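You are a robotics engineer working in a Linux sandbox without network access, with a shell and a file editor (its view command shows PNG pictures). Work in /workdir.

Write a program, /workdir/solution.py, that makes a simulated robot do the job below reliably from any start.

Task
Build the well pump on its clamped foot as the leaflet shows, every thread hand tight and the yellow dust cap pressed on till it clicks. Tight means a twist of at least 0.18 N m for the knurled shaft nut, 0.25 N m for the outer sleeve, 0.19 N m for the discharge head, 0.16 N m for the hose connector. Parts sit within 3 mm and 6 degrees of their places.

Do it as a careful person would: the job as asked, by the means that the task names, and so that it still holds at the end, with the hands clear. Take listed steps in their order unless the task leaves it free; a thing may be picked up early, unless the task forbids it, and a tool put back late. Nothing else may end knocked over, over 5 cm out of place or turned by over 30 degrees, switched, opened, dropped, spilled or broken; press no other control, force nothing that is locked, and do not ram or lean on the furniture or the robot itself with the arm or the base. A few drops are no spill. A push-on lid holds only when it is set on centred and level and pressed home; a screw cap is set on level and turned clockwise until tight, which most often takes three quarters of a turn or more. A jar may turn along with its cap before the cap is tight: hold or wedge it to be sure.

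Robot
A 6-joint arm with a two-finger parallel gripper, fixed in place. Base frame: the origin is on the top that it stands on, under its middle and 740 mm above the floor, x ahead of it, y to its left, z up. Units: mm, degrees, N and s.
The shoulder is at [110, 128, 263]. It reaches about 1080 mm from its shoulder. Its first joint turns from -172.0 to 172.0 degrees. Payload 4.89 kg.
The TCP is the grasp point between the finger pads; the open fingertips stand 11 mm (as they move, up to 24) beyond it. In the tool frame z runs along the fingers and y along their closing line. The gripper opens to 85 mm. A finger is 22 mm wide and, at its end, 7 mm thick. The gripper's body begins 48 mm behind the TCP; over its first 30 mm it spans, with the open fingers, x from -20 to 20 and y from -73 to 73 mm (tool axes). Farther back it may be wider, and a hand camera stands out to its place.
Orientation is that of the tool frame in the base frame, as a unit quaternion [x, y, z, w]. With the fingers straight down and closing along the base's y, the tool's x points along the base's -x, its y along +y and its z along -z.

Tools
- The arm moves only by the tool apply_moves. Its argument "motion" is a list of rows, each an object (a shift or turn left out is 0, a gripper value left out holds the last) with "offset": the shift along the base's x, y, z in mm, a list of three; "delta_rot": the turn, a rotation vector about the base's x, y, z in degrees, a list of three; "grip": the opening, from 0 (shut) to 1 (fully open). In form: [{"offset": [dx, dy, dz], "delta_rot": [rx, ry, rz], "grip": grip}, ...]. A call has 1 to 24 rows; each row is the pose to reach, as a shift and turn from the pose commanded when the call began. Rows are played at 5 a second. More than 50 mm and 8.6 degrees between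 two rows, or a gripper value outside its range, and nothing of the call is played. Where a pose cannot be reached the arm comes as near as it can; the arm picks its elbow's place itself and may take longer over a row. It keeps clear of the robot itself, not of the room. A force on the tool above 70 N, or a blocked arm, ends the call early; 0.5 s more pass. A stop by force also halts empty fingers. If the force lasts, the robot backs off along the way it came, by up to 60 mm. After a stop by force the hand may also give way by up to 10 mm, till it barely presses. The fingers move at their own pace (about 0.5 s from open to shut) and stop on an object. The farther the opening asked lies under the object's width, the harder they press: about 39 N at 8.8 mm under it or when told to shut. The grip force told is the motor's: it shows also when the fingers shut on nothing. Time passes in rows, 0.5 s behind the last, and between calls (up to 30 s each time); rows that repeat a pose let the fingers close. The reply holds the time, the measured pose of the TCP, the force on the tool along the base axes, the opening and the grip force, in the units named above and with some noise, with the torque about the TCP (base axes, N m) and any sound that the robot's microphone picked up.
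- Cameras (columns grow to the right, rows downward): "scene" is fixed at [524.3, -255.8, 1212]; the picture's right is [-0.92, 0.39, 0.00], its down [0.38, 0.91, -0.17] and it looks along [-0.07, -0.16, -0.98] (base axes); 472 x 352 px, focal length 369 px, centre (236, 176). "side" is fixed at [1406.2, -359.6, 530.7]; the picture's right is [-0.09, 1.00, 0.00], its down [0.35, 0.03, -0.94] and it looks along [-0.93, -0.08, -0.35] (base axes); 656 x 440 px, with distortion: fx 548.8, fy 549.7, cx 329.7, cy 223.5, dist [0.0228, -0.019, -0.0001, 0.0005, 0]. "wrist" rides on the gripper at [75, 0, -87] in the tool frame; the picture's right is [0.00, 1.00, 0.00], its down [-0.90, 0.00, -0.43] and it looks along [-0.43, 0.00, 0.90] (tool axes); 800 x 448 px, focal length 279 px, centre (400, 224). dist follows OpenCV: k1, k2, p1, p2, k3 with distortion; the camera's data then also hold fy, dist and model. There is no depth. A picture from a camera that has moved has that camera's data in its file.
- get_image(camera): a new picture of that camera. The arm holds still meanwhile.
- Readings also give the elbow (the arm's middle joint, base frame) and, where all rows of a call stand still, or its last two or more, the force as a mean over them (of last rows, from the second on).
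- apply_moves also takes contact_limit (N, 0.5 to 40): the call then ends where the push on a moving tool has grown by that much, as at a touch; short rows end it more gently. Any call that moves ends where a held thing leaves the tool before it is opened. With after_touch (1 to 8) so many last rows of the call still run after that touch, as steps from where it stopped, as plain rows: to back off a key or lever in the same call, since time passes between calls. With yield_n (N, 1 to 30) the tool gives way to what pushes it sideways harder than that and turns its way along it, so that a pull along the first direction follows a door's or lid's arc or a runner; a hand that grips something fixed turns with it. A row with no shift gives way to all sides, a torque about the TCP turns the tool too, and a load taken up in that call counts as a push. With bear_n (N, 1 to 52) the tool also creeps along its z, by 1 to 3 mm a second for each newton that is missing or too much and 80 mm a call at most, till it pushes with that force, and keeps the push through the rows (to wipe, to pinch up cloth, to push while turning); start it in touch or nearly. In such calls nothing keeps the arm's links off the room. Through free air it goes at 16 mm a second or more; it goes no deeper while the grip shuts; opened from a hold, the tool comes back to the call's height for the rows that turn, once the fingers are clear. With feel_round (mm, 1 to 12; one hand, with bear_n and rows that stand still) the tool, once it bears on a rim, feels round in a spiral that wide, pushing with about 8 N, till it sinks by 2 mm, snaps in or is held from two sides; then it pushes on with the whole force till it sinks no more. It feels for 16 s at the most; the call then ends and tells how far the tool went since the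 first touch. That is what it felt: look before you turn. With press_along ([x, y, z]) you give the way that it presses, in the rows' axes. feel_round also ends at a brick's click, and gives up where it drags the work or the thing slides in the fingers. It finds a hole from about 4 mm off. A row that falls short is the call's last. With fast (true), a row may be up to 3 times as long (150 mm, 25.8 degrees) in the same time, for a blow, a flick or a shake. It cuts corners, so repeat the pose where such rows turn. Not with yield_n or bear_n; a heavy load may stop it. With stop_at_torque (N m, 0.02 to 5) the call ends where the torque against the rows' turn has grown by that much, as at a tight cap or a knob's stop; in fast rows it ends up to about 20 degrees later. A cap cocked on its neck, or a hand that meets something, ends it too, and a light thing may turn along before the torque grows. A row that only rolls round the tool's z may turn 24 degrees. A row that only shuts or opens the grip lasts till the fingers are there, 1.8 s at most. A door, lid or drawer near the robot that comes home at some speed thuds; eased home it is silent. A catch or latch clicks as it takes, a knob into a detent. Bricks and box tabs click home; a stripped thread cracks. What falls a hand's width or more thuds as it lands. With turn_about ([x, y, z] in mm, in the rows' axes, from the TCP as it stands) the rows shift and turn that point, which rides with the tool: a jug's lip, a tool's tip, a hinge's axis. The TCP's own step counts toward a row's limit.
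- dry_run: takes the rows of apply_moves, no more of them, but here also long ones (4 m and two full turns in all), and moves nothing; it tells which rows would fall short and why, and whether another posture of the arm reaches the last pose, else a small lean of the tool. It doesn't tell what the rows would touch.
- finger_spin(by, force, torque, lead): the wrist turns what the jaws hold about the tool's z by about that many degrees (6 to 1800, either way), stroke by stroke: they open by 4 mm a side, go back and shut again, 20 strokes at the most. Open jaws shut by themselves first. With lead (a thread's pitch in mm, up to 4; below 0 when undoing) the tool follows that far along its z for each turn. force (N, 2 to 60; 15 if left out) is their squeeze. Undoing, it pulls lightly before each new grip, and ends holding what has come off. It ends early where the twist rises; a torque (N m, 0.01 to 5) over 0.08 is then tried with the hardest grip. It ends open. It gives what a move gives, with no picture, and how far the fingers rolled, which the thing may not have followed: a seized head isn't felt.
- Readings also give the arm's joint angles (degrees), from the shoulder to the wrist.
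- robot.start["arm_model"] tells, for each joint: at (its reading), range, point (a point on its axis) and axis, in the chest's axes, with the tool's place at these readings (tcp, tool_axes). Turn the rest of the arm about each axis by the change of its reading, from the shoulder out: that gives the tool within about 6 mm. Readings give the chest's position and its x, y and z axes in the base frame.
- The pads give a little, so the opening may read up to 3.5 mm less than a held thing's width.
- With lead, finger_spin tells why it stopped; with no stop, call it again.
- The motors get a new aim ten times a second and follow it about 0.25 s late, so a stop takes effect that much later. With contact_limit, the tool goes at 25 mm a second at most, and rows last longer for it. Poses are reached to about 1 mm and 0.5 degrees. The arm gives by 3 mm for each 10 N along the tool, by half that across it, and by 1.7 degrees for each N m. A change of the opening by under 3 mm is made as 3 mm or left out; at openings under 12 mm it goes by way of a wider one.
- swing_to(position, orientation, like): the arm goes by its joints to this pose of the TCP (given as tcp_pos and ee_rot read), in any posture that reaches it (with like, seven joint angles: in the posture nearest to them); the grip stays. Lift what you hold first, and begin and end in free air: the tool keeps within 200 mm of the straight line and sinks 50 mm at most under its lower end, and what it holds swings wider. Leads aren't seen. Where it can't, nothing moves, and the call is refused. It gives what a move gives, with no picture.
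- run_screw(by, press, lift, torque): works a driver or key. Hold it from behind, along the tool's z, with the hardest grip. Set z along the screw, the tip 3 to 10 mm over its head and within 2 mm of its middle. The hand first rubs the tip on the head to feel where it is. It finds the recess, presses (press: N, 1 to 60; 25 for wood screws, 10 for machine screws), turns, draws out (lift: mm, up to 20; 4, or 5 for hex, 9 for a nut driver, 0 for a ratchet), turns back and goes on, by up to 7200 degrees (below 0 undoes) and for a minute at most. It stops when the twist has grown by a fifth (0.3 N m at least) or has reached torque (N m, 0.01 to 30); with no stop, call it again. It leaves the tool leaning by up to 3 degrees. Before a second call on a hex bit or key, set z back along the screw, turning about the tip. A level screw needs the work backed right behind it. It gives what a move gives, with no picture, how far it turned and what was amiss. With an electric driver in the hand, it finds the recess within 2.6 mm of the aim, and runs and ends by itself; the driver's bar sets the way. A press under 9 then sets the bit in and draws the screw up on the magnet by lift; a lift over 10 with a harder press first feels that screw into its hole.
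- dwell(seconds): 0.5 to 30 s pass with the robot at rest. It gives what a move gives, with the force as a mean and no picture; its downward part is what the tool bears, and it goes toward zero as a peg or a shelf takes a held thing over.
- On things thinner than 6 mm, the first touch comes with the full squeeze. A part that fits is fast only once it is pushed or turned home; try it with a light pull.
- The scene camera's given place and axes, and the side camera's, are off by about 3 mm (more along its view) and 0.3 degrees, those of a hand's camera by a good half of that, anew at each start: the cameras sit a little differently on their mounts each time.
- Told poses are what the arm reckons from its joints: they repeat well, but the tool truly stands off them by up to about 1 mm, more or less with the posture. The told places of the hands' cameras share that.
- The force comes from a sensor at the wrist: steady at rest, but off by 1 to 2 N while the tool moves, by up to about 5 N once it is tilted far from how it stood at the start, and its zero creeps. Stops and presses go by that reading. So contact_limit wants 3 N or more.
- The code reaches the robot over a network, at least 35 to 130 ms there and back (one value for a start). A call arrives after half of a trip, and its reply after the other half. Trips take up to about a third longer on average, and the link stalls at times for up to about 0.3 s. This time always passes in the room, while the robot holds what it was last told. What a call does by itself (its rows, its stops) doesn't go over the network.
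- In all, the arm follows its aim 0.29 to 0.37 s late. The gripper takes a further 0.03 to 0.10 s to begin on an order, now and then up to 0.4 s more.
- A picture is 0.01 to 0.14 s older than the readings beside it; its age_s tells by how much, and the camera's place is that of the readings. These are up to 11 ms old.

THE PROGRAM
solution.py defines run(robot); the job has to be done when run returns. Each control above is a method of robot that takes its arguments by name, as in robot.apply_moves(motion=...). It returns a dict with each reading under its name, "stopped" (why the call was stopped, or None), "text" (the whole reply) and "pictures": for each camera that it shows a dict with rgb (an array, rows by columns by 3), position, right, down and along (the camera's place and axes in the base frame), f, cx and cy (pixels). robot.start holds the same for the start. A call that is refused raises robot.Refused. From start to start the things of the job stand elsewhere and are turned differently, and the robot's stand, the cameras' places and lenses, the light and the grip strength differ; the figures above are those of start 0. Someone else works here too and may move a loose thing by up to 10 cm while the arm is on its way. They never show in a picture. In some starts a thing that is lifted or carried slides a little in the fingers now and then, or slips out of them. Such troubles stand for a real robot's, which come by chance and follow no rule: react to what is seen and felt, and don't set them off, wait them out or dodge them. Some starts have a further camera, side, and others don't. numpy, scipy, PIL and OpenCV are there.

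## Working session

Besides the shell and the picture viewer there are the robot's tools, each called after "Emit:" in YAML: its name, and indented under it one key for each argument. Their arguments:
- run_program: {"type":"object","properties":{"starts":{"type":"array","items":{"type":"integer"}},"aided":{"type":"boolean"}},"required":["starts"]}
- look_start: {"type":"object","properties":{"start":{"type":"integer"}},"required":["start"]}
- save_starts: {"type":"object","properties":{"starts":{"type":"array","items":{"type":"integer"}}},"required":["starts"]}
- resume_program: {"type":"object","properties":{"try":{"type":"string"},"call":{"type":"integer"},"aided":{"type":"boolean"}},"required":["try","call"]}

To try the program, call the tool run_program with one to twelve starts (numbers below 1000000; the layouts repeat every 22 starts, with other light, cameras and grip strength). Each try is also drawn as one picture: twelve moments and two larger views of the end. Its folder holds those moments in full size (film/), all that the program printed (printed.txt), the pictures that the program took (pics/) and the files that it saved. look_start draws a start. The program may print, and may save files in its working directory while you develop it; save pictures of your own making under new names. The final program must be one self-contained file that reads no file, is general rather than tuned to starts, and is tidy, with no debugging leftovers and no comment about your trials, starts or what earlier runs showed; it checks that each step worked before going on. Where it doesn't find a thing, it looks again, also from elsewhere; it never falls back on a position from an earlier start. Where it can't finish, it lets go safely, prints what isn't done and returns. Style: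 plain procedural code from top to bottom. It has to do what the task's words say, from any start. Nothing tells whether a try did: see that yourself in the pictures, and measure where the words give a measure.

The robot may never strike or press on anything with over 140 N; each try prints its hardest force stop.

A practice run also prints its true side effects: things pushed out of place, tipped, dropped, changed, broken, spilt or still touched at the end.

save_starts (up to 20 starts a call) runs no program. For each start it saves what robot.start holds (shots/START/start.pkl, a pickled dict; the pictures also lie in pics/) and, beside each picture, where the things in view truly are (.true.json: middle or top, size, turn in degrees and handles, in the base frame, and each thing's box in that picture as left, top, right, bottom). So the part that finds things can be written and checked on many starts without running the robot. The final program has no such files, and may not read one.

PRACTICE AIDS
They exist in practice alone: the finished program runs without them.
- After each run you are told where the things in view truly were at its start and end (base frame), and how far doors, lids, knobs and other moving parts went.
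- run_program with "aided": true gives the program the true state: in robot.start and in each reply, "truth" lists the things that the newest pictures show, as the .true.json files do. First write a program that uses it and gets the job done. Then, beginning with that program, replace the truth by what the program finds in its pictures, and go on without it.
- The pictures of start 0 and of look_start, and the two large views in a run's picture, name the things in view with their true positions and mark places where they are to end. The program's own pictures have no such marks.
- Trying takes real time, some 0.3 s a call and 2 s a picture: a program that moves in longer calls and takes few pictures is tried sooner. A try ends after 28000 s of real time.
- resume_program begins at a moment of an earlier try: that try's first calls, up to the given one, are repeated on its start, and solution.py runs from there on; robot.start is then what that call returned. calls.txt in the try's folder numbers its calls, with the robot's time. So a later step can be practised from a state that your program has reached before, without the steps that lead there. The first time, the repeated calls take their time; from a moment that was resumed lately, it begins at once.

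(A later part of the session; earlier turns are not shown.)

```bash
cd /workdir && cat src/60_fit.py; cat ex/dbg.py ex/plain.py mk
```

```text
# ---------------------------------------------------------------- fitting the parts

def pump_top(cell):
    return max(stretch[2] for stretch in cell.pump)


def on_axis(cell, height, axes):
    return cell.foot[0] + UP * height, axes


def bring_over(cell, step):
    """Hold the part over the pump, on its axis. False if it didn't get there."""
    part, hover = cell.held, pump_top(cell) + 16
    part.aim = max([cell.foot[1] @ turn(UP * spin) for spin in range(0, 360, 60 if step.kind is IMPELLER else 15)],
                   key=lambda axes: room_for(cell, [on_axis(cell, height, axes) for height in (step.seat, hover)]))
    goal = tool_for(part, on_axis(cell, hover, part.aim))
    arrived = travel(cell, goal) and glide(cell, goal) and holding(cell)
    return arrived


def lower_to(cell, height, limit, slack):
    """Lower the held part to about this height, feeling round for the way in where it catches."""
    for _ in range(4):
        before = held_pose(cell)[0][2]
        feel_toward(cell, shifted(cell.aim, UP * (height - 4 - compose(cell.aim, cell.held.in_hand)[0][2])), limit)
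        if holding(cell) and held_pose(cell)[0][2] > height + slack:
            play(cell, [cell.aim] * 2, bear_n=8, feel_round=2.5, press_along=[0, 0, -1])
            brief(cell, 'felt round')  #DBG
        if not holding(cell) or held_pose(cell)[0][2] < height + slack or before - held_pose(cell)[0][2] < 1:
            break
    return holding(cell) and held_pose(cell)[0][2] < height + slack


def rise(cell, margin=18):
    """Go straight up till the fingertips, and what they hold, are above the pump."""
    for _ in range(3):
        balls = moved_balls(carried_balls(cell.gap, cell.held), cell.aim)
        lacking = pump_top(cell) + margin - np.min(balls[:, 2] - balls[:, 3])
        if glide(cell, shifted(cell.aim, UP * max(0, lacking)), step=25):
            return


def leave_on_pump(cell, step):
    forget(cell, cell.held)
    release(cell)
    cell.pump = cell.pump + sections_of(step)


def strike_from_pump(cell, part):
    cell.pump = cell.pump[:-len(part.kind.outline)]


def reach_for(cell, part, height):
    """Bring the open fingers round a part that is on the pump with its lower end at this height."""
    goal = tool_for(part, on_axis(cell, height, part.aim))
    if np.linalg.norm(goal[0] - cell.aim[0]) > 12 or abs(cell.gap - part.open_gap) > 12:
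        rise(cell)
        glide(cell, shifted(goal, UP * (cell.aim[0][2] - goal[0][2])), part.open_gap)
        feel_toward(cell, goal, 8)
    else:
        glide(cell, goal, part.open_gap)


def take_back(cell, part):
    """Grip the part between the fingers, which didn't sit right, to lift it off the pump again."""
    set_gap(cell, max(0, part.width - 12))
    cell.held = part
    if not holding(cell):
        cell.held = None
        raise Unfinished(f"the {part.kind.name} doesn't sit right and can't be taken off")
    strike_from_pump(cell, part)
    cell.parts.append(part)


def feel_top(cell, step, margin=18):
    """How far above its due height the fingertips, on either side of the pump's axis, meet the part fitted last."""
    lean = -30 if step.leans is ASLANT else 0
    axes = hand_rotation(bearing(cell.aim[1][:, 1]) - 90, lean)
    tips = axes @ [-11 if lean else 0, 0, fingertip(step.feeler)]
    cell.due = cell.foot[0] + UP * (step.seat + step.kind.height) - tips, axes
    rise(cell, margin)
    glide(cell, shifted(cell.due, UP * (pump_top(cell) + margin - step.seat - step.kind.height)), step.feeler, step=20)
    feel_toward(cell, shifted(cell.due, -UP * 5), 4)
    log('  top', proud(cell))  #DBG
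    return proud(cell)


def proud(cell):
    return cell.tool[0][2] - cell.due[0][2]


def press(cell, most):
    """Push straight down, step by step, up to this force or till something clicks in."""
    clicks = cell.clicks
    for _ in range(70):
        if cell.force[2] > most or cell.clicks > clicks:
            break
        play(cell, [shifted(cell.aim, -UP * np.clip((most - cell.force[2]) / 15, 0.8, 2.5))])
    log('  pressed', proud(cell), cell.force, cell.clicks)  #DBG


def set_on(cell, step):
    """Bring the held part down onto the pump as far as it goes, and let go of it there. False if it isn't on."""
    cell.clicks = 0
    if not (bring_over(cell, step) and lower_to(cell, step.entered, step.push, step.slack)):
        return not holding(cell) and over_pump(cell) and fell_into_place(cell, step)
    if step.finish is press_home:
        feel_toward(cell, shifted(cell.aim, UP * (step.seat - 3 - held_pose(cell)[0][2])), 25)
        brief(cell, 'pushed')  #DBG
        cell.foot = shifted(cell.foot, np.clip(held_pose(cell)[0] - cell.foot[0], -1.5, 1.5) * [0.35, 0.35, 0])
    leave_on_pump(cell, step)
    return True


def over_pump(cell):
    return cell.foot is not None and np.linalg.norm((cell.tool[0] - cell.foot[0])[:2]) < 60


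def fell_into_place(cell, step):
    """Feel whether a part that slipped out over the pump sits as if it had been set on."""
    part = cell.held
    log('LOST OVER PUMP', part.kind.name)  #DBG
    leave_on_pump(cell, step)
    height = step.seat + feel_top(cell, step, 22 + part.kind.height)
    if height < step.seat - (1.2 if step.kind is CAP else 3.3):
        cell.dropped.add(part.kind.name)
        strike_from_pump(cell, part)
        return False
    if height > step.entered + step.slack:
        reach_for(cell, part, height)
        take_back(cell, part)
        return False
    return True


def press_home(cell, step, part):
    """Press a part that is tight on the shaft to its seat with the fingertips. One that stays proud is taken off."""
    feel_top(cell, step)
    press(cell, 35)
    if proud(cell) > 0.6:
        press(cell, 55)
    height = step.seat + proud(cell)
    if height < step.seat + 1.5:
        return True
    reach_for(cell, part, height)
    take_back(cell, part)
    return False


def twist_reading(cell, count):
    """The mean clockwise twist that the hand gives, as the wrist reads it."""
    readings = []
    for _ in range(count):
        readings.append(cell.reply["ft_torque"][2])
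        note(cell, cell.robot.dwell(seconds=0.5))
    return np.mean(readings)


def tighten(cell, width, twist):
    """Grip hard and turn clockwise, degree by degree, up to this twist or till the fingers slip. Gives the twist reached."""
    open_gap, zero = cell.gap, twist_reading(cell, 8)
    set_gap(cell, max(0, width - 14))
    readings = []
    while len(readings) < 40 and sum(readings[-3:]) < 3 * twist and max(readings, default=0) < twist + 0.2:
        play(cell, [(cell.aim[0], turn(-UP * (0.6 if len(readings) < 3 else 1.3)) @ cell.aim[1])])
        readings.append(cell.reply["ft_torque"][2] - zero)
    reached = np.mean(readings[-15:]) if len(readings) == 40 else max(np.mean(readings[-3:]), readings[-1] - 0.15)
    log('  twist', np.array(readings), reached, zero, cell.gap)  #DBG
    set_gap(cell, open_gap)
    return reached


def spin(cell, by, **options):
    """Turn what the fingers are round, stroke by stroke. Gives how many turns they rolled."""
    note(cell, cell.robot.finger_spin(by=by, **options))
    cell.aim = cell.tool
    brief(cell, 'spin')  #DBG
    return abs(cell.reply.get("fingers rolled", by)) / 360


def run_down(cell, step, part, height):
    """Spin a threaded part down from this height till it resists."""
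    left = (height - step.seat) / step.pitch
    while left > -1.5:
        reach_for(cell, part, step.seat + max(0, left) * step.pitch)
        left -= max(0.2, spin(cell, 360 if left < 2 else 720, lead=step.pitch, torque=step.spin, force=15))
        if cell.reply["stopped"]:
            break
    reach_for(cell, part, step.seat + max(0, left) * step.pitch)


def screw_home(cell, step, part):
    """Run a threaded part down and make it hand tight. One that jams is undone and taken off."""
    height = step.entered
    for _ in range(3):
        run_down(cell, step, part, height)
        on_flats = step.kind is CONNECTOR and go_to_flats(cell, step)
        tight = tighten(cell, 32 if on_flats else part.width, step.twist) >= step.least + 0.015
        height = step.seat + feel_top(cell, step)
        if tight and height < step.seat + 2.2:
            return True
        if tight:
            break
    reach_for(cell, part, height)
    spin(cell, -min(1800, 360 * (max(0, step.entered - height) / step.pitch + 1)), lead=-step.pitch, force=40)
    take_back(cell, part)
    return False


def go_to_flats(cell, step):
    """Bring the open fingers beside two flats of the connector's hexagon. False if they stay at its barb."""
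    barb, gap, yaw = cell.aim, cell.gap, bearing(cell.aim[1][:, 1]) - 90
    rise(cell)
    view = look_from(cell, cell.foot[0] + UP * (pump_top(cell) + 160), (yaw, yaw - 30, yaw + 30), (-25, -10))
    grip = barb
    if view is not None:
        corner, plain = corner_bearing(view, cell.foot[0] + UP * (step.seat + 20), 17.3, (1, 0, -1))
        log('  flats', corner, plain); tru(cell, CONNECTOR.name)  #DBG
        grip, gap = (cell.foot[0] + UP * (step.seat + 11 + fingertip(32)), hand_rotation(yaw + wrap(corner - yaw, 60))), 52
    if travel(cell, shifted(grip, UP * 50), gap):
        feel_toward(cell, grip, 8)
    return view is not None


def snap_home(cell, step, part):
    """Press the cap on till it clicks. If it doesn't, it is taken off."""
    feel_top(cell, step)
    press(cell, 25 if cell.clicks else 56)
    height = step.seat + proud(cell)
    if cell.clicks and height < step.seat + 2:
        return True
    reach_for(cell, part, height)
    take_back(cell, part)
    return False


# ---------------------------------------------------------------- the job

def step_for(kind, seat, leans, feeler, finish=None, **more):
    """One step of the leaflet.

    seat: the height of the fitted part's lower end; entered, slack: how low it goes freely, and how much may lack
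    leans: how the hand may lean as it carries the part; push: the force that counts as touching down
    feeler: the opening at which the fingertips meet the part's top; finish: what brings it home once it is set on
    pitch, spin: its thread, and the twist that ends running it down; twist, least: the twist aimed at and the one asked
    """
    usual = dict(entered=seat, slack={None: 2, press_home: 6, screw_home: 4.5, snap_home: 2}[finish], push=6)
    return SimpleNamespace(kind=kind, seat=seat, leans=leans, feeler=feeler, finish=finish, **{**usual, **more})


ASLANT, STRAIGHT = (-25, -35, -45), (0,)
STAGES = [(step_for(IMPELLER, 57 + 17 * stage, ASLANT, 20, press_home, entered=128, push=12),
           step_for(BOWL, 54 + 17 * stage, ASLANT, 36)) for stage in range(4)]
STEPS = [step_for(RING, 22, ASLANT, 56),
         *[step for stage in STAGES for step in stage],
         step_for(SPIDER, 122, ASLANT, 44),
         step_for(BUSH, 124.5, ASLANT, 13, press_home, entered=129, push=10),
         step_for(NUT, 142, STRAIGHT, 12, screw_home, entered=150.5, pitch=1.25, spin=0.2, twist=0.27, least=0.18),
         step_for(SLEEVE, 44, STRAIGHT, 50, screw_home, entered=50, pitch=1.5, spin=0.35, twist=0.4, least=0.25),
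         step_for(HEAD, 158.7, STRAIGHT, 28, screw_home, entered=163, push=8, pitch=1.5, spin=0.25, twist=0.3, least=0.19),
         step_for(POPPET, 173.5, STRAIGHT, 0, push=12),
         step_for(CONNECTOR, 186, STRAIGHT, 12, screw_home, entered=191, pitch=1.5, spin=0.15, twist=0.29, least=0.16),
         step_for(CAP, 214.5, STRAIGHT, 0, snap_home, entered=216)]


def fit(cell, step):
    """Fit the held part. False if it isn't in its place."""
    part = cell.held
    return set_on(cell, step) and (step.finish is None or step.finish(cell, step, part))


def clear_hand(cell):
    """After something didn't work: lift the hand and set down what it holds. True if all parts' places are still known."""
    if holding(cell) and over_pump(cell):
        rise(cell)
    if holding(cell) and put_back(cell):
        return True
    if holding(cell):
        raise Unfinished(f"there is no place to set the {cell.held.kind.name} down")
    if cell.held is not None:
        log('LOST', cell.held.kind.name)  #DBG
        cell.dropped.add(cell.held.kind.name)
        forget(cell, cell.held)
        release(cell)
    if over_pump(cell):
        rise(cell)
    set_gap(cell, 85)
    return False


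def carry_out(cell, step):
    cell.surveyed = False
    for attempt in range(10):
        cell.doubt = False
        if (attempt > 0 or make_room(cell)) and fetch(cell, step) and fit(cell, step):
            rise(cell)
            return
        log('RETRY')  #DBG
        if attempt >= 2:
            cell.dropped.add(step.kind.name)
        if not clear_hand(cell):
            take_stock(cell, widely=attempt >= 3)
            cell.surveyed = True
    raise Unfinished(f"the {step.kind.name} couldn't be fitted")


def stand_clear(cell):
    """Let go, on the bench if something is still held, and lift the hand away."""
    if holding(cell) and over_pump(cell):
        rise(cell)
        glide(cell, shifted(cell.aim, unit((SHOULDER - cell.aim[0]) * [1, 1, 0]) * 150))
    if holding(cell) and not put_back(cell):
        feel_toward(cell, shifted(cell.aim, -UP * cell.aim[0][2]), 5)
    cell.held = None
    set_gap(cell, min(85, cell.gap + 14))
    if over_pump(cell):
        rise(cell)
    glide(cell, raised(cell.aim, 400))


def run(robot):
    cell = open_cell(robot)
    build(cell)


def build(cell):
    robot = cell.robot
    try:
        if not cell.parts:  #DBG
         take_stock(cell)
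        while cell.steps:
            carry_out(cell, cell.steps[0])
            cell.steps.pop(0)
            save_state(cell)  #DBG
        print("The pump is built.")
    except (Unfinished, robot.Refused) as reason:
        print(f"Stopped: {reason}. Not fitted:", ", ".join(step.kind.name for step in cell.steps))
    stand_clear(cell)
np.set_printoptions(precision=2,suppress=True,linewidth=200)
VERB=[0]
def log(*a): print(*[round(float(x),2) if isinstance(x,(float,np.floating)) else x for x in a])
def short(s): 
    import re
    return re.sub(r'stopped in row \d+: |; the commanded pose.*','',s or '').replace('the force on the tool changed by as much as was asked','TOUCH')
def brief(cell,tag=''):
    r=cell.reply
    ex=[l for l in r['text'].split('\n') if l.split(':')[0] not in ('t','tcp_pos','ee_rot','contact_force','ft_torque','finger_gap','finger_force','joint angles','elbow','chest position','chest axes',"joints allow a turn about the tool's z of") and not l.startswith('stopped in')]
    h=getattr(cell,'held',None)
    b='' if h is None or cell.foot is None else 'part %s'%(compose(cell.tool,h.in_hand)[0]-cell.foot[0]).round(1)
    print('  ',tag,'t',r['t'],b or r['tcp_pos'],'F',r['contact_force'],'g',r['finger_gap'],r['finger_force'],short(r['stopped']),[e for e in ex if not e.startswith(('mean f','stops so','strokes','stopped: '))] or '')
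def log_move(cell,options):
    if VERB[0] or cell.reply['stopped'] or 'out of reach' in cell.reply['text'] or 'sound' in cell.reply['text'] or 'heard' in cell.reply['text']: brief(cell,str(options) if options else '')
def versus(cell):
    T=cell.robot.start.get('truth',[])
    out=[]
    for p in cell.parts:
        C=[np.array(t['centre'][:2]) for t in T if t['name']==p.kind.name]
        d=min([np.linalg.norm(c-middle_of(p)[:2]) for c in C],default=-1)
        out.append('%s %.2f/%.0f'%(p.kind.name.split()[-1][:3],p.score,d))
    log(len(out),*out)
def tru(cell,name):
    for t in getattr(cell,'truth',[]):
        if t['name']==name and np.linalg.norm((t['centre']-cell.foot[0])[:2])<30: log('   truth',t['centre'],t['foot_top_z'],t['yaw'],t['tilt'])
def true_in_hand(cell,part,view,tag):
    import pickle
    T=[t for t in getattr(cell,'truth',[]) if t['name']==part.kind.name]
    pickle.dump(dict(tag=tag,name=part.kind.name,tool=cell.tool,told=view.told,camera=view.camera,pose=part.pose,in_hand=getattr(part,'in_hand',None),truth=T,t=cell.reply['t'],gap=cell.gap),open('inhand.pkl','ab'))
    if T:
        t=min(T,key=lambda t:np.linalg.norm(t['centre']-cell.tool[0]))
        log('   true',(t['centre']-cell.tool[0])@cell.tool[1],'tilt',t['tilt'],'yaw',t['yaw'],'off axis',(t['centre']-cell.foot[0])[:2] if np.linalg.norm((t['centre']-cell.foot[0])[:2])<20 else '')
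def save_state(cell):
    import pickle
    d={k:v for k,v in vars(cell).items() if k not in('robot','steps','reply','views')}
    d['left']=len(cell.steps)
    pickle.dump(d,open('state%02d.pkl'%(17-len(cell.steps)),'wb'))
    log('== DONE',17-len(cell.steps),'t',cell.reply['t'])
def load_state(robot,path):
    import pickle
    d=pickle.load(open(path,'rb')); cell=SimpleNamespace(**d,robot=robot,steps=STEPS[17-d['left']:])
    for p in cell.parts: p.kind=[k for k in KINDS if k.name==p.kind.name][0]
    cell.clicks=0; note(cell,robot.start)
    return cell
def record_look(cell,part,views):
    import pickle
    pickle.dump(dict(tag='ex',name=part.kind.name,truth=None,middle=middle_of(part),top=None,views=[SimpleNamespace(**{k:(v.astype(np.float16) if k=='rgb' else v) for k,v in vars(w).items() if k!='tints'}) for w in views],pose=part.pose,others=[(o.kind.name,o.pose) for o in cell.parts if o is not part],foot=cell.foot,scenery=cell.scenery,pump=cell.pump),open('looks.pkl','ab'))
def tru_near(cell,part):
    for t in getattr(cell,'truth',[]):
        if t['name']==part.kind.name and np.linalg.norm((t['centre']-middle_of(part))[:2])<30: log('   truth',t['centre'],t['tilt'])

def run(robot):
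    build(open_cell(robot)); print(' '*3000)
#!/bin/bash
cat src/*.py ex/dbg.py - > solution.py
```

```bash
cd /workdir && cat src/44_survey.py; ./pr 039_start122 230 | head -70
```

```text
# ---------------------------------------------------------------- looking about

LOOK_DISTANCE = 235


def scenery_at(leaflet):
    """The leaflet on its stand and the partition behind it, as solids."""
    half, tall = LEAFLET_SIZE
    sheet = compose(leaflet, (np.zeros(3), turn([-LEAFLET_LEAN, 0, 0])))
    return [box(sheet, (-half - 8, -8, 0), (half + 8, 100, tall + 8)), box(leaflet, (-1200, 170, 0), (1200, 340, 450))]


def snap(cell):
    play(cell, [cell.aim] * 2)
    reply = cell.robot.get_image(camera="wrist")
    cell.truth = reply.get("truth", [])  #DBG
    view = as_view(reply["pictures"]["wrist"])
    view.camera = compose(view.told, cell.camera_error)
    return view


def viewpoints(cell, place, yaws, leans):
    """Tool poses that bring the hand camera to this place, best first."""
    balls, solids, found = hand_balls(85), all_solids(cell), []
    for lean in leans:
        for yaw in yaws:
            axes = hand_rotation(yaw, lean)
            pose = place - axes @ cell.mount[0], axes
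            room = room_at(pose, balls, solids)
            if room > 12:
                roll = abs(arm_joints(pose)[5] - cell.reply["joint angles"][-1])
                found.append((min(room, 30) - roll / 20 - abs(lean - leans[0]), pose))
    return [pose for score, pose in sorted(found, key=lambda entry: -entry[0])]


def look_from(cell, place, yaws, leans):
    """A picture with the hand camera at this place; None if the arm can't get it there."""
    for pose in viewpoints(cell, place, yaws, leans)[:12:2]:
        if travel(cell, pose, 85):
            return snap(cell)
    return None


def survey_views(cell, columns, rows):
    """Pictures from above the bench, at these distances beside the parts' middle and before the leaflet."""
    origin, axes = cell.leaflet
    along, across = (cell.middle - origin) @ axes[:, 0], bearing(axes[:, 1])
    if (cell.aim[0] - cell.middle) @ axes[:, 0] > 0:
        columns = columns[::-1]
    views = []
    for k, column in enumerate(columns):
        for row in rows[::(-1) ** k]:
            for share in (1, 0.75, 0.5):
                place = origin + axes @ [along + column * share, -row, 450]
                view = look_from(cell, place, (across, across + 180), (-10, -25))
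                if view is not None:
                    views.append(view)
                    break
    return views


def calibrate(cell):
    """Look at the foot's dark seal from all sides, to fix both the shaft's place and how the hand camera sits."""
    seal, seen = (55, 10, 1), []
    over = cell.foot[0] + UP * (55 + LOOK_DISTANCE)
    yaws = [yaw for yaw in np.arange(-150, 151, 10) + bearing(over - SHOULDER) if viewpoints(cell, over, (yaw,), (-25,))]
    for k, yaw in enumerate(yaws[::max(1, (len(yaws) - 1) // 5)]):
        view = (look_from(cell, over + heading(yaw + 90) * 40 * (-1) ** k, (yaw,), (-25,))
                or look_from(cell, over, (yaw,), (-25,)))
        if view is not None:
            pose, radius, share = fit_rim(view, cell.foot, seal, (4.5, 3.0, 1.5, 0.9))
            if share > 0.4:
                seen.append((view, project(view, pose[0] + UP * 55)))
    if len(seen) < 3:
        return False

    def misses(guess):
        gaps = []
        for view, pixel in seen:
            view.camera = compose(view.told, (guess[2:5], turn(guess[5:])))
            gaps += list((on_level(view, pixel, 55)[:2] - guess[:2]) / 0.3)
        return np.concatenate([gaps, guess[2:5] / 1.7, guess[5:] / 0.17])

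    best = least_squares(misses, np.concatenate([cell.foot[0][:2], np.zeros(6)])).x
    log('calib', best, 'res', misses(best)[:-6] * .3)  #DBG
    cell.camera_error = best[2:5], turn(best[5:])
    cell.foot = standing_at(best[0], best[1], bearing(cell.foot[1][:, 0]))
    return np.abs(misses(best)).max() < 6


def take_stock(cell, widely=False):
    """Survey the bench for the parts still to be fitted, more widely if some don't show."""
    cell.views = []
    for columns, rows in (((-330, 0, 330), (140, 350)), ((-560, -170, 170, 560), (60, 250, 440))):
        cell.views += survey_views(cell, columns, rows)
        if not cell.views or cell.foot is None and not find_foot(cell, cell.views):
            continue
        for view in cell.views:
            view.camera = compose(view.told, cell.camera_error)
        cell.parts, cell.mat = find_parts(cell, cell.views), mat_places(cell, cell.views)
        versus(cell)  #DBG
        if len(cell.parts) == len(cell.steps) and not widely:
            return
    if not cell.views:
        raise Unfinished("the arm finds no way to look over the bench")
    if cell.foot is None:
        raise Unfinished("the pump's foot wasn't found")


def find_foot(cell, views):
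    for score, spot in sightings(views, FOOT_MARKS, bench_places(cell, 5), 3, range(0, 180, 15)):
        log('foot', score, spot)  #DBG
        cell.foot = standing_at(*spot)
        if score > 0.65 and calibrate(cell):
            return True
    cell.foot = None
    return False


def is_there(view, part):
    """Bring a part's place up to date from a close picture; False if it doesn't show where it was."""
    middle = middle_of(part)
    spot = np.array([middle[0], middle[1], bearing(part.pose[1][:, 2])])
    marks = part.kind.upright_marks if stands(part) else part.kind.marks
    nudges = grid(np.arange(-9, 9.1, 1), np.arange(-9, 9.1, 1), (0,))
    scores = likeness([view], marks, spot + nudges)
    part.score = scores.max()  #DBG
    if scores.max() < 0.66:
        return False
    part.pose = shifted(part.pose, np.average(nudges, axis=0, weights=np.exp(60 * (scores - scores.max()))))
    return True


def inspect(cell, part, yaws):
    """Look straight down on a part and fix its pose. False if it, or a thing near it, is no longer where it was."""
    middle = middle_of(part)
    place = middle * [1, 1, 2] + UP * LOOK_DISTANCE
    view = look_from(cell, place, yaws, (-25,))
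    for aside in [np.zeros(3)] + [heading(way) * length for length in (50, 90) for way in range(0, 360, 45)]:
        view = view or look_from(cell, place + aside, range(0, 360, 15), (-25, -10, -35, 5))
    if view is None or not is_there(view, part):
        log('not there', part.kind.name, view is None, getattr(part, 'score', 0))  #DBG
        return False
    if stands(part):
        part.pose, radius, share = fit_rim(view, standing_at(*part.pose[0][:2]), part.kind.rim)
        log('rim', part.pose[0] - middle, radius - part.kind.rim[1], share)  #DBG
    else:
        part.pose, share = fit_lying(view, part)
    for other in cell.parts:
        column, row = project(view, middle_of(other))
        plain = np.linalg.norm(middle_of(other) - middle) < 170 and 40 < row < 215
        if other is not part and other.settled and plain and not hidden(cell, view, other) and not is_there(view, other):
            log('neighbour gone', other.kind.name, other.score, middle_of(other))  #DBG
            cell.doubt = True
    return share > 0.35


def hidden(cell, view, part):
    """Whether something may stand between the camera and a part."""
    sight = ball_row(middle_of(part), view.camera[0], part.kind.outline[0][0])
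    return clearance(sight[sight[:, 2] > 45], all_solids(cell, part)) < 5


def open_cell(robot):
    """Take in the bench from the first pictures and lift the hand clear of whatever it starts beside."""
    cell = SimpleNamespace(robot=robot, held=None, foot=None, parts=[], steps=list(STEPS), dropped=set(), missed=[],
                           doubt=False, clicks=0, pump=[(36, 0, 22), (26, 0, 55), (5.8, 0, 137), (4, 0, 152)],
                           camera_error=(np.zeros(3), np.eye(3)))
    note(cell, robot.start)
    cell.aim = cell.tool
    scene, wrist = as_view(robot.start["pictures"]["scene"]), as_view(robot.start["pictures"]["wrist"])
    cell.mount = compose(inverse(cell.tool), wrist.told)
    cell.middle = np.median(loose_things(scene), axis=0)
    cell.leaflet = find_leaflet([scene, wrist], cell.middle)
    cell.scenery = scenery_at(cell.leaflet)
    play(cell, [raised(cell.aim, height) for height in np.linspace(cell.aim[0][2], 520, 10)], 85)
    swing = turn(UP * wrap(bearing(cell.middle - SHOULDER) - bearing(cell.aim[0] - SHOULDER)))
    play(cell, swing_between(cell.aim, (SHOULDER + swing @ (cell.aim[0] - SHOULDER), swing @ cell.aim[1])))
    return cell
leaflet [-122.56 -702.51   84.36] 1.93
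    t 1.8 [-259.7, -720.5, 456.7] F [-0.3, -0.2, 0.4] g 85.2 0.0  ["out of reach, approached as far as the arm can: row 3 (row 3: the arm would meet the robot's body; short by 11.0 mm and 0.0 degrees)"]
foot 0.91 [  99.01 -409.77   87.52]
calib [  99.84 -410.59    0.08    0.29    2.28   -0.01    0.      0.04] res [ 0.01 -0.04 -0.04  0.04  0.02 -0.08 -0.02  0.22  0.02 -0.18  0.01  0.04]
17 bus 1.00/-1 hea 1.00/-1 spi 0.97/-1 pop 0.97/-1 imp 0.97/-1 imp 0.97/-1 imp 0.97/-1 rin 0.96/-1 bow 0.96/-1 bow 0.95/-1 bow 0.94/-1 bow 0.94/-1 nut 0.91/-1 imp 0.88/-1 sle 0.85/-1 con 0.85/-1 cap 0.83/-1
EARLY outer sleeve [ -63.03 -372.51   29.5 ]
band [ -68.19 -368.51  192.73] 0.23
PICK outer sleeve [  -7.71 -354.85   29.5 ] -167.27 40.0 -11.44
PUT [ 261.71 -576.17    0.  ] 26.5 tilt 89.79
   L5 t 89.9 part [ 162.  -104.    29.6] F [2.8, -1.2, -1.2] g 58.0 42.1 TOUCH 
EARLY dust cap [  37.09 -370.33    8.5 ]
rim [ 0.2   0.16 -8.5 ] 0.09 0.85
PICK dust cap [  37.29 -370.18    0.  ] 0.0 -10.0 1.06
    t 114.6 [42.5, -371.6, 77.4] F [0.1, -1.6, 1.0] g 41.2 0.0  ["out of reach, approached as far as the arm can: row 7 (row 7: the arm would meet the robot's body; short by 4.0 mm and 2.0 degrees)"]
PICK dust cap [  37.29 -370.18    0.  ] 180.0 10.0 -1.38
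    t 118.5 [42.2, -371.6, 80.5] F [0.1, -2.0, 0.7] g 35.2 0.1  ["out of reach, approached as far as the arm can: row 1 (row 1: the arm would meet the robot's body; short by 33.0 mm and 0.0 degrees)"]
PICK dust cap [  37.29 -370.18    0.  ] 0.0 -10.0 -2.27
    t 120.0 [42.2, -371.6, 80.5] F [0.0, -1.9, 0.6] g 35.2 0.1  ["out of reach, approached as far as the arm can: row 1 (row 1: the arm would meet the robot's body; short by 6.0 mm and 2.0 degrees)"]
PICK dust cap [  37.29 -370.18    0.  ] 180.0 10.0 -1.38
    t 123.0 [42.2, -371.6, 80.5] F [0.4, -2.1, 0.6] g 35.2 0.1  ["out of reach, approached as far as the arm can: row 1 (row 1: the arm would meet the robot's body; short by 35.0 mm and 0.0 degrees)"]
PICK dust cap [  37.29 -370.18    0.  ] 0.0 -10.0 -2.27
    t 124.6 [42.2, -371.6, 80.5] F [0.1, -1.9, 0.5] g 35.2 0.0  ["out of reach, approached as far as the arm can: row 1 (row 1: the arm would meet the robot's body; short by 6.0 mm and 2.0 degrees)"]
PICK dust cap [  37.29 -370.18    0.  ] 170.0 10.0 -2.86
    t 128.0 [42.2, -371.6, 80.5] F [0.0, -2.0, 0.5] g 35.2 0.0  ["out of reach, approached as far as the arm can: row 1 (row 1: the arm would meet the robot's body; short by 37.0 mm and 0.0 degrees)"]
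RETRY
    t 131.2 [42.2, -371.6, 80.5] F [0.0, -1.9, 0.7] g 84.8 0.1  ["out of reach, approached as far as the arm can: row 1 (row 1: the arm would meet the robot's body; short by 40.0 mm and 0.0 degrees)"]
    t 132.8 [42.2, -371.6, 80.5] F [0.1, -1.8, 0.7] g 84.8 0.0  ["out of reach, approached as far as the arm can: row 1 (row 1: the arm would meet the robot's body; short by 34.0 mm and 0.0 degrees)"]
    t 134.4 [42.2, -371.6, 80.5] F [0.2, -1.9, 0.6] g 84.8 0.1  ["out of reach, approached as far as the arm can: row 1 (row 1: the arm would meet the robot's body; short by 37.0 mm and 0.0 degrees)"]
    t 136.4 [42.2, -371.6, 80.5] F [0.0, -1.8, 0.6] g 84.8 0.1  ["out of reach, approached as far as the arm can: row 1 (row 1: the arm would meet the robot's body; short by 40.0 mm and 0.0 degrees)"]
    t 138.2 [42.2, -371.6, 80.5] F [-0.1, -2.0, 0.6] g 84.8 0.1  ["out of reach, approached as far as the arm can: row 1 (row 1: the arm would meet the robot's body; short by 40.0 mm and 0.0 degrees)"]
    t 140.2 [42.2, -371.6, 80.5] F [0.1, -2.0, 0.7] g 84.8 0.1  ["out of reach, approached as far as the arm can: row 1 (row 1: the arm would meet the robot's body; short by 38.0 mm and 0.0 degrees)"]
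    t 142.1 [42.2, -371.6, 80.5] F [0.2, -2.0, 0.6] g 84.8 0.0  ["out of reach, approached as far as the arm can: row 1 (row 1: the arm would meet the robot's body; short by 40.0 mm and 0.0 degrees)"]
    t 144.0 [42.2, -371.6, 80.5] F [0.1, -1.9, 0.6] g 84.8 0.1  ["out of reach, approached as far as the arm can: row 1 (row 1: the arm would meet the robot's body; short by 40.0 mm and 0.0 degrees)"]
    t 145.9 [42.2, -371.6, 80.5] F [0.0, -2.1, 0.6] g 84.8 0.2  ["out of reach, approached as far as the arm can: row 1 (row 1: the arm would meet the robot's body; short by 40.0 mm and 0.0 degrees)"]
    t 147.9 [42.2, -371.6, 80.5] F [0.0, -1.9, 0.5] g 84.8 0.0  ["out of reach, approached as far as the arm can: row 1 (row 1: the arm would meet the robot's body; short by 35.0 mm and 0.0 degrees)"]
    t 149.9 [42.2, -371.6, 80.5] F [0.2, -1.9, 0.6] g 84.8 0.0  ["out of reach, approached as far as the arm can: row 1 (row 1: the arm would meet the robot's body; short by 35.0 mm and 0.0 degrees)"]
    t 151.9 [42.2, -371.6, 80.5] F [0.1, -2.1, 0.7] g 84.8 0.1  ["out of reach, approached as far as the arm can: row 1 (row 1: the arm would meet the robot's body; short by 35.0 mm and 0.0 degrees)"]
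    t 153.8 [42.2, -371.6, 80.5] F [-0.1, -1.9, 0.6] g 84.8 0.0  ["out of reach, approached as far as the arm can: row 1 (row 1: the arm would meet the robot's body; short by 35.0 mm and 0.0 degrees)"]
    t 155.8 [42.2, -371.6, 80.5] F [0.1, -2.0, 0.6] g 84.8 0.0  ["out of reach, approached as far as the arm can: row 1 (row 1: the arm would meet the robot's body; short by 35.0 mm and 0.0 degrees)"]
    t 157.7 [42.2, -371.6, 80.5] F [-0.2, -2.0, 0.6] g 84.8 0.1  ["out of reach, approached as far as the arm can: row 1 (row 1: the arm would meet the robot's body; short by 35.0 mm and 0.0 degrees)"]
    t 159.4 [42.2, -371.6, 80.5] F [0.2, -1.8, 0.6] g 84.8 0.1  ["out of reach, approached as far as the arm can: row 1 (row 1: the arm would meet the robot's body; short by 38.0 mm and 0.0 degrees)"]
    t 161.2 [42.2, -371.6, 80.5] F [0.1, -1.9, 0.7] g 84.8 0.1  ["out of reach, approached as far as the arm can: row 1 (row 1: the arm would meet the robot's body; short by 38.0 mm and 0.0 degrees)"]
    t 163.0 [42.2, -371.6, 80.5] F [0.2, -1.9, 0.5] g 84.8 0.0  ["out of reach, approached as far as the arm can: row 1 (row 1: the arm would meet the robot's body; short by 38.0 mm and 0.0 degrees)"]
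    t 165.2 [42.2, -371.6, 80.5] F [0.0, -1.9, 0.8] g 84.8 0.0  ["out of reach, approached as far as the arm can: row 1 (row 1: the arm would meet the robot's body; short by 29.0 mm and 0.0 degrees)"]
    t 167.4 [42.2, -371.6, 80.5] F [0.0, -1.9, 0.6] g 84.8 0.1  ["out of reach, approached as far as the arm can: row 1 (row 1: the arm would meet the robot's body; short by 29.0 mm and 0.0 degrees)"]
    t 169.3 [42.2, -371.6, 80.5] F [-0.1, -2.0, 0.6] g 84.8 0.1  ["out of reach, approached as far as the arm can: row 1 (row 1: the arm would meet the robot's body; short by 29.0 mm and 0.0 degrees)"]
    t 172.1 [42.2, -371.6, 80.5] F [-0.1, -2.0, 0.7] g 84.8 0.1  ["out of reach, approached as far as the arm can: row 1 (row 1: the arm would meet the robot's body; short by 29.0 mm and 0.0 degrees)"]
    t 174.3 [42.2, -371.6, 80.5] F [0.1, -2.0, 0.8] g 84.8 0.1  ["out of reach, approached as far as the arm can: row 1 (row 1: the arm would meet the robot's body; short by 40.0 mm and 0.0 degrees)"]
    t 176.3 [42.2, -371.6, 80.5] F [0.0, -1.7, 0.8] g 84.8 0.0  ["out of reach, approached as far as the arm can: row 1 (row 1: the arm would meet the robot's body; short by 40.0 mm and 0.0 degrees)"]
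no route [  42.2 -371.6   80.5] [  12.32 -269.47  340.45]
    t 179.0 [42.2, -371.6, 80.5] F [0.0, -2.0, 0.4] g 84.8 0.1  ["out of reach, approached as far as the arm can: row 1 (row 1: the arm would meet the robot's body; short by 40.0 mm and 0.0 degrees)"]
    t 181.0 [42.2, -371.6, 80.5] F [0.0, -2.0, 0.7] g 84.8 0.1  ["out of reach, approached as far as the arm can: row 1 (row 1: the arm would meet the robot's body; short by 34.0 mm and 0.0 degrees)"]
    t 182.8 [42.2, -371.6, 80.5] F [0.0, -2.1, 0.8] g 84.8 0.2  ["out of reach, approached as far as the arm can: row 1 (row 1: the arm would meet the robot's body; short by 34.0 mm and 0.0 degrees)"]
    t 185.5 [42.2, -371.6, 80.5] F [0.0, -2.1, 0.8] g 84.8 0.0  ["out of reach, approached as far as the arm can: row 1 (row 1: the arm would meet the robot's body; short by 40.0 mm and 0.0 degrees)"]
    t 188.0 [42.2, -371.6, 80.5] F [0.0, -2.1, 0.7] g 84.8 0.0  ["out of reach, approached as far as the arm can: row 1 (row 1: the arm would meet the robot's body; short by 37.0 mm and 0.0 degrees)"]
    t 190.1 [42.2, -371.6, 80.5] F [0.3, -2.1, 0.7] g 84.8 0.0  ["out of reach, approached as far as the arm can: row 1 (row 1: the arm would meet the robot's body; short by 40.0 mm and 0.0 degrees)"]
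    t 192.2 [42.2, -371.6, 80.5] F [0.0, -2.0, 0.5] g 84.8 0.1  ["out of reach, approached as far as the arm can: row 1 (row 1: the arm would meet the robot's body; short by 34.0 mm and 0.0 degrees)"]
    t 194.2 [42.2, -371.6, 80.5] F [0.1, -2.0, 0.7] g 84.8 0.1  ["out of reach, approached as far as the arm can: row 1 (row 1: the arm would meet the robot's body; short by 38.0 mm and 0.0 degrees)"]
    t 196.0 [42.2, -371.6, 80.5] F [0.1, -2.3, 0.5] g 84.8 0.1  ["out of reach, approached as far as the arm can: row 1 (row 1: the arm would meet the robot's body; short by 40.0 mm and 0.0 degrees)"]
    t 198.0 [42.2, -371.6, 80.5] F [0.0, -2.2, 0.7] g 84.8 0.0  ["out of reach, approached as far as the arm can: row 1 (row 1: the arm would meet the robot's body; short by 37.0 mm and 0.0 degrees)"]
    t 199.8 [42.2, -371.6, 80.5] F [-0.1, -1.9, 0.6] g 84.8 0.1  ["out of reach, approached as far as the arm can: row 1 (row 1: the arm would meet the robot's body; short by 40.0 mm and 0.0 degrees)"]
    t 201.8 [42.2, -371.6, 80.5] F [0.0, -1.9, 0.6] g 84.8 0.0  ["out of reach, approached as far as the arm can: row 1 (row 1: the arm would meet the robot's body; short by 35.0 mm and 0.0 degrees)"]
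    t 203.8 [42.2, -371.6, 80.5] F [0.0, -2.2, 0.7] g 84.8 0.1  ["out of reach, approached as far as the arm can: row 1 (row 1: the arm would meet the robot's body; short by 40.0 mm and 0.0 degrees)"]
    t 205.7 [42.2, -371.6, 80.5] F [-0.1, -2.0, 0.9] g 84.8 0.1  ["out of reach, approached as far as the arm can: row 1 (row 1: the arm would meet the robot's body; short by 40.0 mm and 0.0 degrees)"]
    t 207.4 [42.2, -371.6, 80.5] F [0.0, -2.1, 0.8] g 84.8 0.1  ["out of reach, approached as far as the arm can: row 1 (row 1: the arm would meet the robot's body; short by 40.0 mm and 0.0 degrees)"]
    t 209.1 [42.2, -371.6, 80.5] F [0.1, -1.9, 0.6] g 84.8 0.0  ["out of reach, approached as far as the arm can: row 1 (row 1: the arm would meet the robot's body; short by 34.0 mm and 0.0 degrees)"]
    t 210.7 [42.2, -371.6, 80.5] F [0.2, -2.2, 0.6] g 84.8 0.1  ["out of reach, approached as far as the arm can: row 1 (row 1: the arm would meet the robot's body; short by 37.0 mm and 0.0 degrees)"]
    t 212.3 [42.2, -371.6, 80.5] F [-0.1, -1.9, 0.6] g 84.8 0.2  ["out of reach, approached as far as the arm can: row 1 (row 1: the arm would meet the robot's body; short by 34.0 mm and 0.0 degrees)"]
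    t 213.8 [42.2, -371.6, 80.5] F [0.0, -2.1, 0.7] g 84.8 0.0  ["out of reach, approached as far as the arm can: row 1 (row 1: the arm would meet the robot's body; short by 37.0 mm and 0.0 degrees)"]
    t 215.3 [42.2, -371.6, 80.5] F [-0.1, -2.0, 0.6] g 84.8 0.1  ["out of reach, approached as far as the arm can: row 1 (row 1: the arm would meet the robot's body; short by 35.0 mm and 0.0 degrees)"]
```

```bash
cd /workdir && ./pr 039_start128 230 | tail -40; cat tmp/g1.py; diff tmp/src_032/10_geom.py src/10_geom.py; diff tmp/src_032/20_room.py src/20_room.py
```

```text
PICK knurled shaft nut [  88.82 -291.83    0.  ] 210.0 0.0 2.6
no route [ 111.85 -314.02  135.39] [  88.82 -291.83   70.2 ]
PICK knurled shaft nut [  88.82 -291.83    0.  ] 330.0 0.0 1.52
no route [ 111.85 -314.02  135.39] [  88.82 -291.83   70.2 ]
PICK knurled shaft nut [  88.82 -291.83    0.  ] 150.0 0.0 1.1
no route [ 111.85 -314.02  135.39] [  88.82 -291.83   70.2 ]
PICK knurled shaft nut [  88.82 -291.83    0.  ] 110.0 0.0 0.1
no route [ 111.85 -314.02  135.39] [  88.82 -291.83   70.2 ]
PICK knurled shaft nut [  88.82 -291.83    0.  ] 30.0 0.0 0.02
no route [ 111.85 -314.02  135.39] [  88.82 -291.83   70.2 ]
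PICK knurled shaft nut [  88.82 -291.83    0.  ] 100.0 0.0 -0.15
no route [ 111.85 -314.02  135.39] [  88.82 -291.83   70.2 ]
RETRY
6 sle 1.00/-1 hea 1.00/-1 nut 1.00/-1 pop 0.94/-1 cap 0.90/-1 con 0.85/-1
6 sle 1.00/-1 hea 1.00/-1 nut 1.00/-1 cap 0.99/-1 pop 0.98/-1 con 0.85/-1
EXAMINED knurled shaft nut [  88.43 -291.68    5.07] tilt 0.3 low 0.0 match 0.91 3
rim [ 0.31 -0.23 -5.  ] -0.46 0.96
PICK knurled shaft nut [  88.74 -291.91    0.  ] 210.0 0.0 2.53
no route [ 111.86 -314.04  135.31] [  88.74 -291.91   70.2 ]
RETRY
6 sle 1.00/-1 hea 1.00/-1 nut 1.00/-1 pop 0.94/-1 cap 0.90/-1 con 0.85/-1
6 nut 1.00/-1 hea 1.00/-1 sle 1.00/-1 cap 0.98/-1 pop 0.98/-1 con 0.85/-1
EXAMINED knurled shaft nut [  88.5  -291.51    5.03] tilt 0.12 low 0.0 match 0.91 3
rim [ 0.28 -0.31 -5.  ] -0.4 0.9
PICK knurled shaft nut [  88.77 -291.82    0.  ] 330.0 0.0 1.51
no route [ 111.75 -313.94  135.43] [  88.77 -291.82   70.2 ]
PICK knurled shaft nut [  88.77 -291.82    0.  ] 150.0 0.0 1.09
no route [ 111.75 -313.94  135.43] [  88.77 -291.82   70.2 ]
PICK knurled shaft nut [  88.77 -291.82    0.  ] 140.0 0.0 0.84
no route [ 111.75 -313.94  135.43] [  88.77 -291.82   70.2 ]
PICK knurled shaft nut [  88.77 -291.82    0.  ] 130.0 0.0 0.59
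no route [ 111.75 -313.94  135.43] [  88.77 -291.82   70.2 ]
PICK knurled shaft nut [  88.77 -291.82    0.  ] 120.0 0.0 0.34
no route [ 111.75 -313.94  135.43] [  88.77 -291.82   70.2 ]
PICK knurled shaft nut [  88.77 -291.82    0.  ] 110.0 0.0 0.09
no route [ 111.75 -313.94  135.43] [  88.77 -291.82   70.2 ]
RETRY
6 sle 1.00/-1 hea 1.00/-1 nut 1.00/-1 pop 0.93/-1 cap 0.90/-1 con 0.85/-1
6 nut 1.00/-1 hea 1.00/-1 sle 1.00/-1 cap 0.98/-1 pop 0.97/-1 con 0.85/-1
Stopped: the knurled shaft nut couldn't be fitted. Not fitted: knurled shaft nut, outer sleeve, discharge head, valve poppet, hose connector, dust cap
import sys,pickle; sys.path.insert(0,'tmp')
from lk import *
def state(path):
    d=pickle.load(open(path,'rb')); cell=SimpleNamespace(**d,steps=STEPS[17-d['left']:])
    for p in cell.parts: p.kind=[k for k in KINDS if k.name==p.kind.name][0]
    return cell
def rooms(pose,balls,solids):
    joints = arm_joints(pose)
    if joints is None: return None
    hand = moved_balls(balls, pose)
    links = [ball_row(*link) for link in arm_chain(joints)[1]]
    arm, wrist = np.vstack(links), np.vstack(links[4:] + [hand])
    long_links = np.vstack(links[:3])
    gaps = np.linalg.norm(wrist[:, None, :3] - long_links[None, :, :3], axis=2) - wrist[:, 3:] - long_links[:, 3]
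    bulky = np.vstack([hand[hand[:, 3] > 8], arm])
    f=lambda b,S,o=0:(round(clearance(b,S),1),int(np.argmin([clearance(b,[s]) for s in S]))+o)
    return dict(hand=f(hand,solids),wr=f(np.vstack(links[3:]),solids),long=f(long_links,solids[3:],3),floor=round(np.min(bulky[:, 2] - bulky[:, 3]),1),self=round(gaps.min()+10,1),j=joints.round())
if __name__=='__main__':
    cell=state('runs/038_start100/state16.pkl'); p=cell.parts[0]; print(p.pose[0],cell.foot[0],bearing(cell.foot[1][:,0]),cell.leaflet[0],bearing(cell.leaflet[1][:,0]))
    p.pose=standing_at(36.2,-370.7)
    S=all_solids(cell,p); out=[]
    for lean in range(-45,46,5):
        for yaw in range(0,360,5):
            pose,w=grasp_pose(p,yaw,lean,0,0); b=hand_balls(w+14)
            out.append((min(room_at(pose,b,S),room_at(shifted(pose,UP*45),b,S)),lean,yaw,pose))
    out.sort(key=lambda o:-o[0])
    for o in out[:8]: print(o[:3],rooms(o[3],b,S))
63,64c63,64
< JOINT_LOW = np.array([-165.0, -90.0, 12.0, -60.0, 20.0, -170.0])
< JOINT_HIGH = np.array([165.0, 105.0, 158.0, 267.0, 160.0, 170.0])
---
> JOINT_LOW = np.array([-165.0, -90.0, 12.0, -60.0, 35.0, -170.0])
> JOINT_HIGH = np.array([165.0, 105.0, 158.0, 267.0, 145.0, 170.0])
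104,105c104,106
<     links = [(SHOULDER + 138 * left, knee + 138 * left, 62), (knee, end, 52), (end, end + WRIST_ASIDE * left, 48),
<              (wrist - (WRIST_LINK + 15) * link, wrist, 46), (wrist - 15 * z, wrist + 110 * z, 44)]
---
>     links = [(SHOULDER + 138 * left, knee + 138 * left, 62), (knee + 138 * left, knee + 20 * left, 58), (knee, end, 44),
>              (end, end + WRIST_ASIDE * left, 48), (wrist - (WRIST_LINK + 15) * link, wrist, 46),
>              (wrist - 15 * z, wrist + 90 * z, 44)]
70a71,75
> def sections_of(step):
>     """What a step adds to the pump's outline."""
>     return [(radius, low + step.seat, high + step.seat) for radius, low, high in step.kind.outline]
> 
> 
91,92c96
<     arm, wrist = np.vstack(links), np.vstack(links[3:] + [hand])
<     long_links = np.vstack(links[:2])
---
>     arm, long_links, wrist = np.vstack(links), np.vstack(links[:3]), np.vstack(links[4:] + [hand])
95,96c99,100
<     return min(clearance(hand, solids), clearance(np.vstack(links[2:]), solids) - 5,
<                clearance(long_links, solids[3:]) - 5, np.min(bulky[:, 2] - bulky[:, 3]), gaps.min() + 10)
---
>     return min(clearance(hand, solids), clearance(np.vstack(links[3:]), solids) - 5,
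>                clearance(long_links, solids[3:]) - 5, np.min(bulky[:, 2] - bulky[:, 3]), gaps.min() + 6)
```

```bash
cd /workdir && grep -l dry_run ex/* tmp/*.py 2>/dev/null; ls ex; ./pr 039_start128 200 | grep -n "robot's body" | head; grep -h "robot's body" runs/*/printed.txt | sed 's/.*out of reach/out/' | cut -c1-60 | sort | uniq -c | sort -rn | head -3; grep -l "robot's body" runs/*/printed.txt; cat runs/039_start122/calls.txt | sed -n '1,3p;40,60p' | cut -c1-250
```

```text
base.py
dbg.py
drop.py
drop2.py
drop3.py
drop4.py
e2.py
flip.py
plain.py
res.py
run1.py
stack.py
vis.py
105:   L6 t 615.4 [89.4, -291.8, 37.4] F [-0.2, 0.6, 0.9] g 40.3 0.0  ["out of reach, approached as far as the arm can: row 4 (row 4: the arm would meet the robot's body; short by 3.0 mm and 0.0 degrees)"
     73 out, approached as far as the arm can: row 1 (row 1: the arm
      2 out, approached as far as the arm can: row 4 (row 4: the arm
      2 out, approached as far as the arm can: row 3 (row 3: the arm
runs/023_start36/printed.txt
runs/024_start36/printed.txt
runs/030_start1/printed.txt
runs/034_start19/printed.txt
runs/034_start2/printed.txt
runs/035_start19/printed.txt
runs/035_start20/printed.txt
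runs/038_start100/printed.txt
runs/039_start122/printed.txt
runs/039_start128/printed.txt
1 1.8 s apply_moves
2 5.4 s apply_moves
3 8.1 s apply_moves
40 56.5 s get_image
41 65.9 s apply_moves
42 66.9 s apply_moves
43 67.0 s get_image
44 74.1 s apply_moves
45 75.5 s apply_moves
46 78.0 s apply_moves
47 79.3 s apply_moves
48 80.5 s apply_moves
49 87.7 s apply_moves
50 89.9 s apply_moves
51 91.2 s apply_moves
52 92.7 s apply_moves
53 104.2 s apply_moves
54 105.3 s apply_moves
55 105.3 s get_image
56 114.6 s apply_moves
57 118.5 s apply_moves
58 120.0 s apply_moves
59 123.0 s apply_moves
60 124.6 s apply_moves
```

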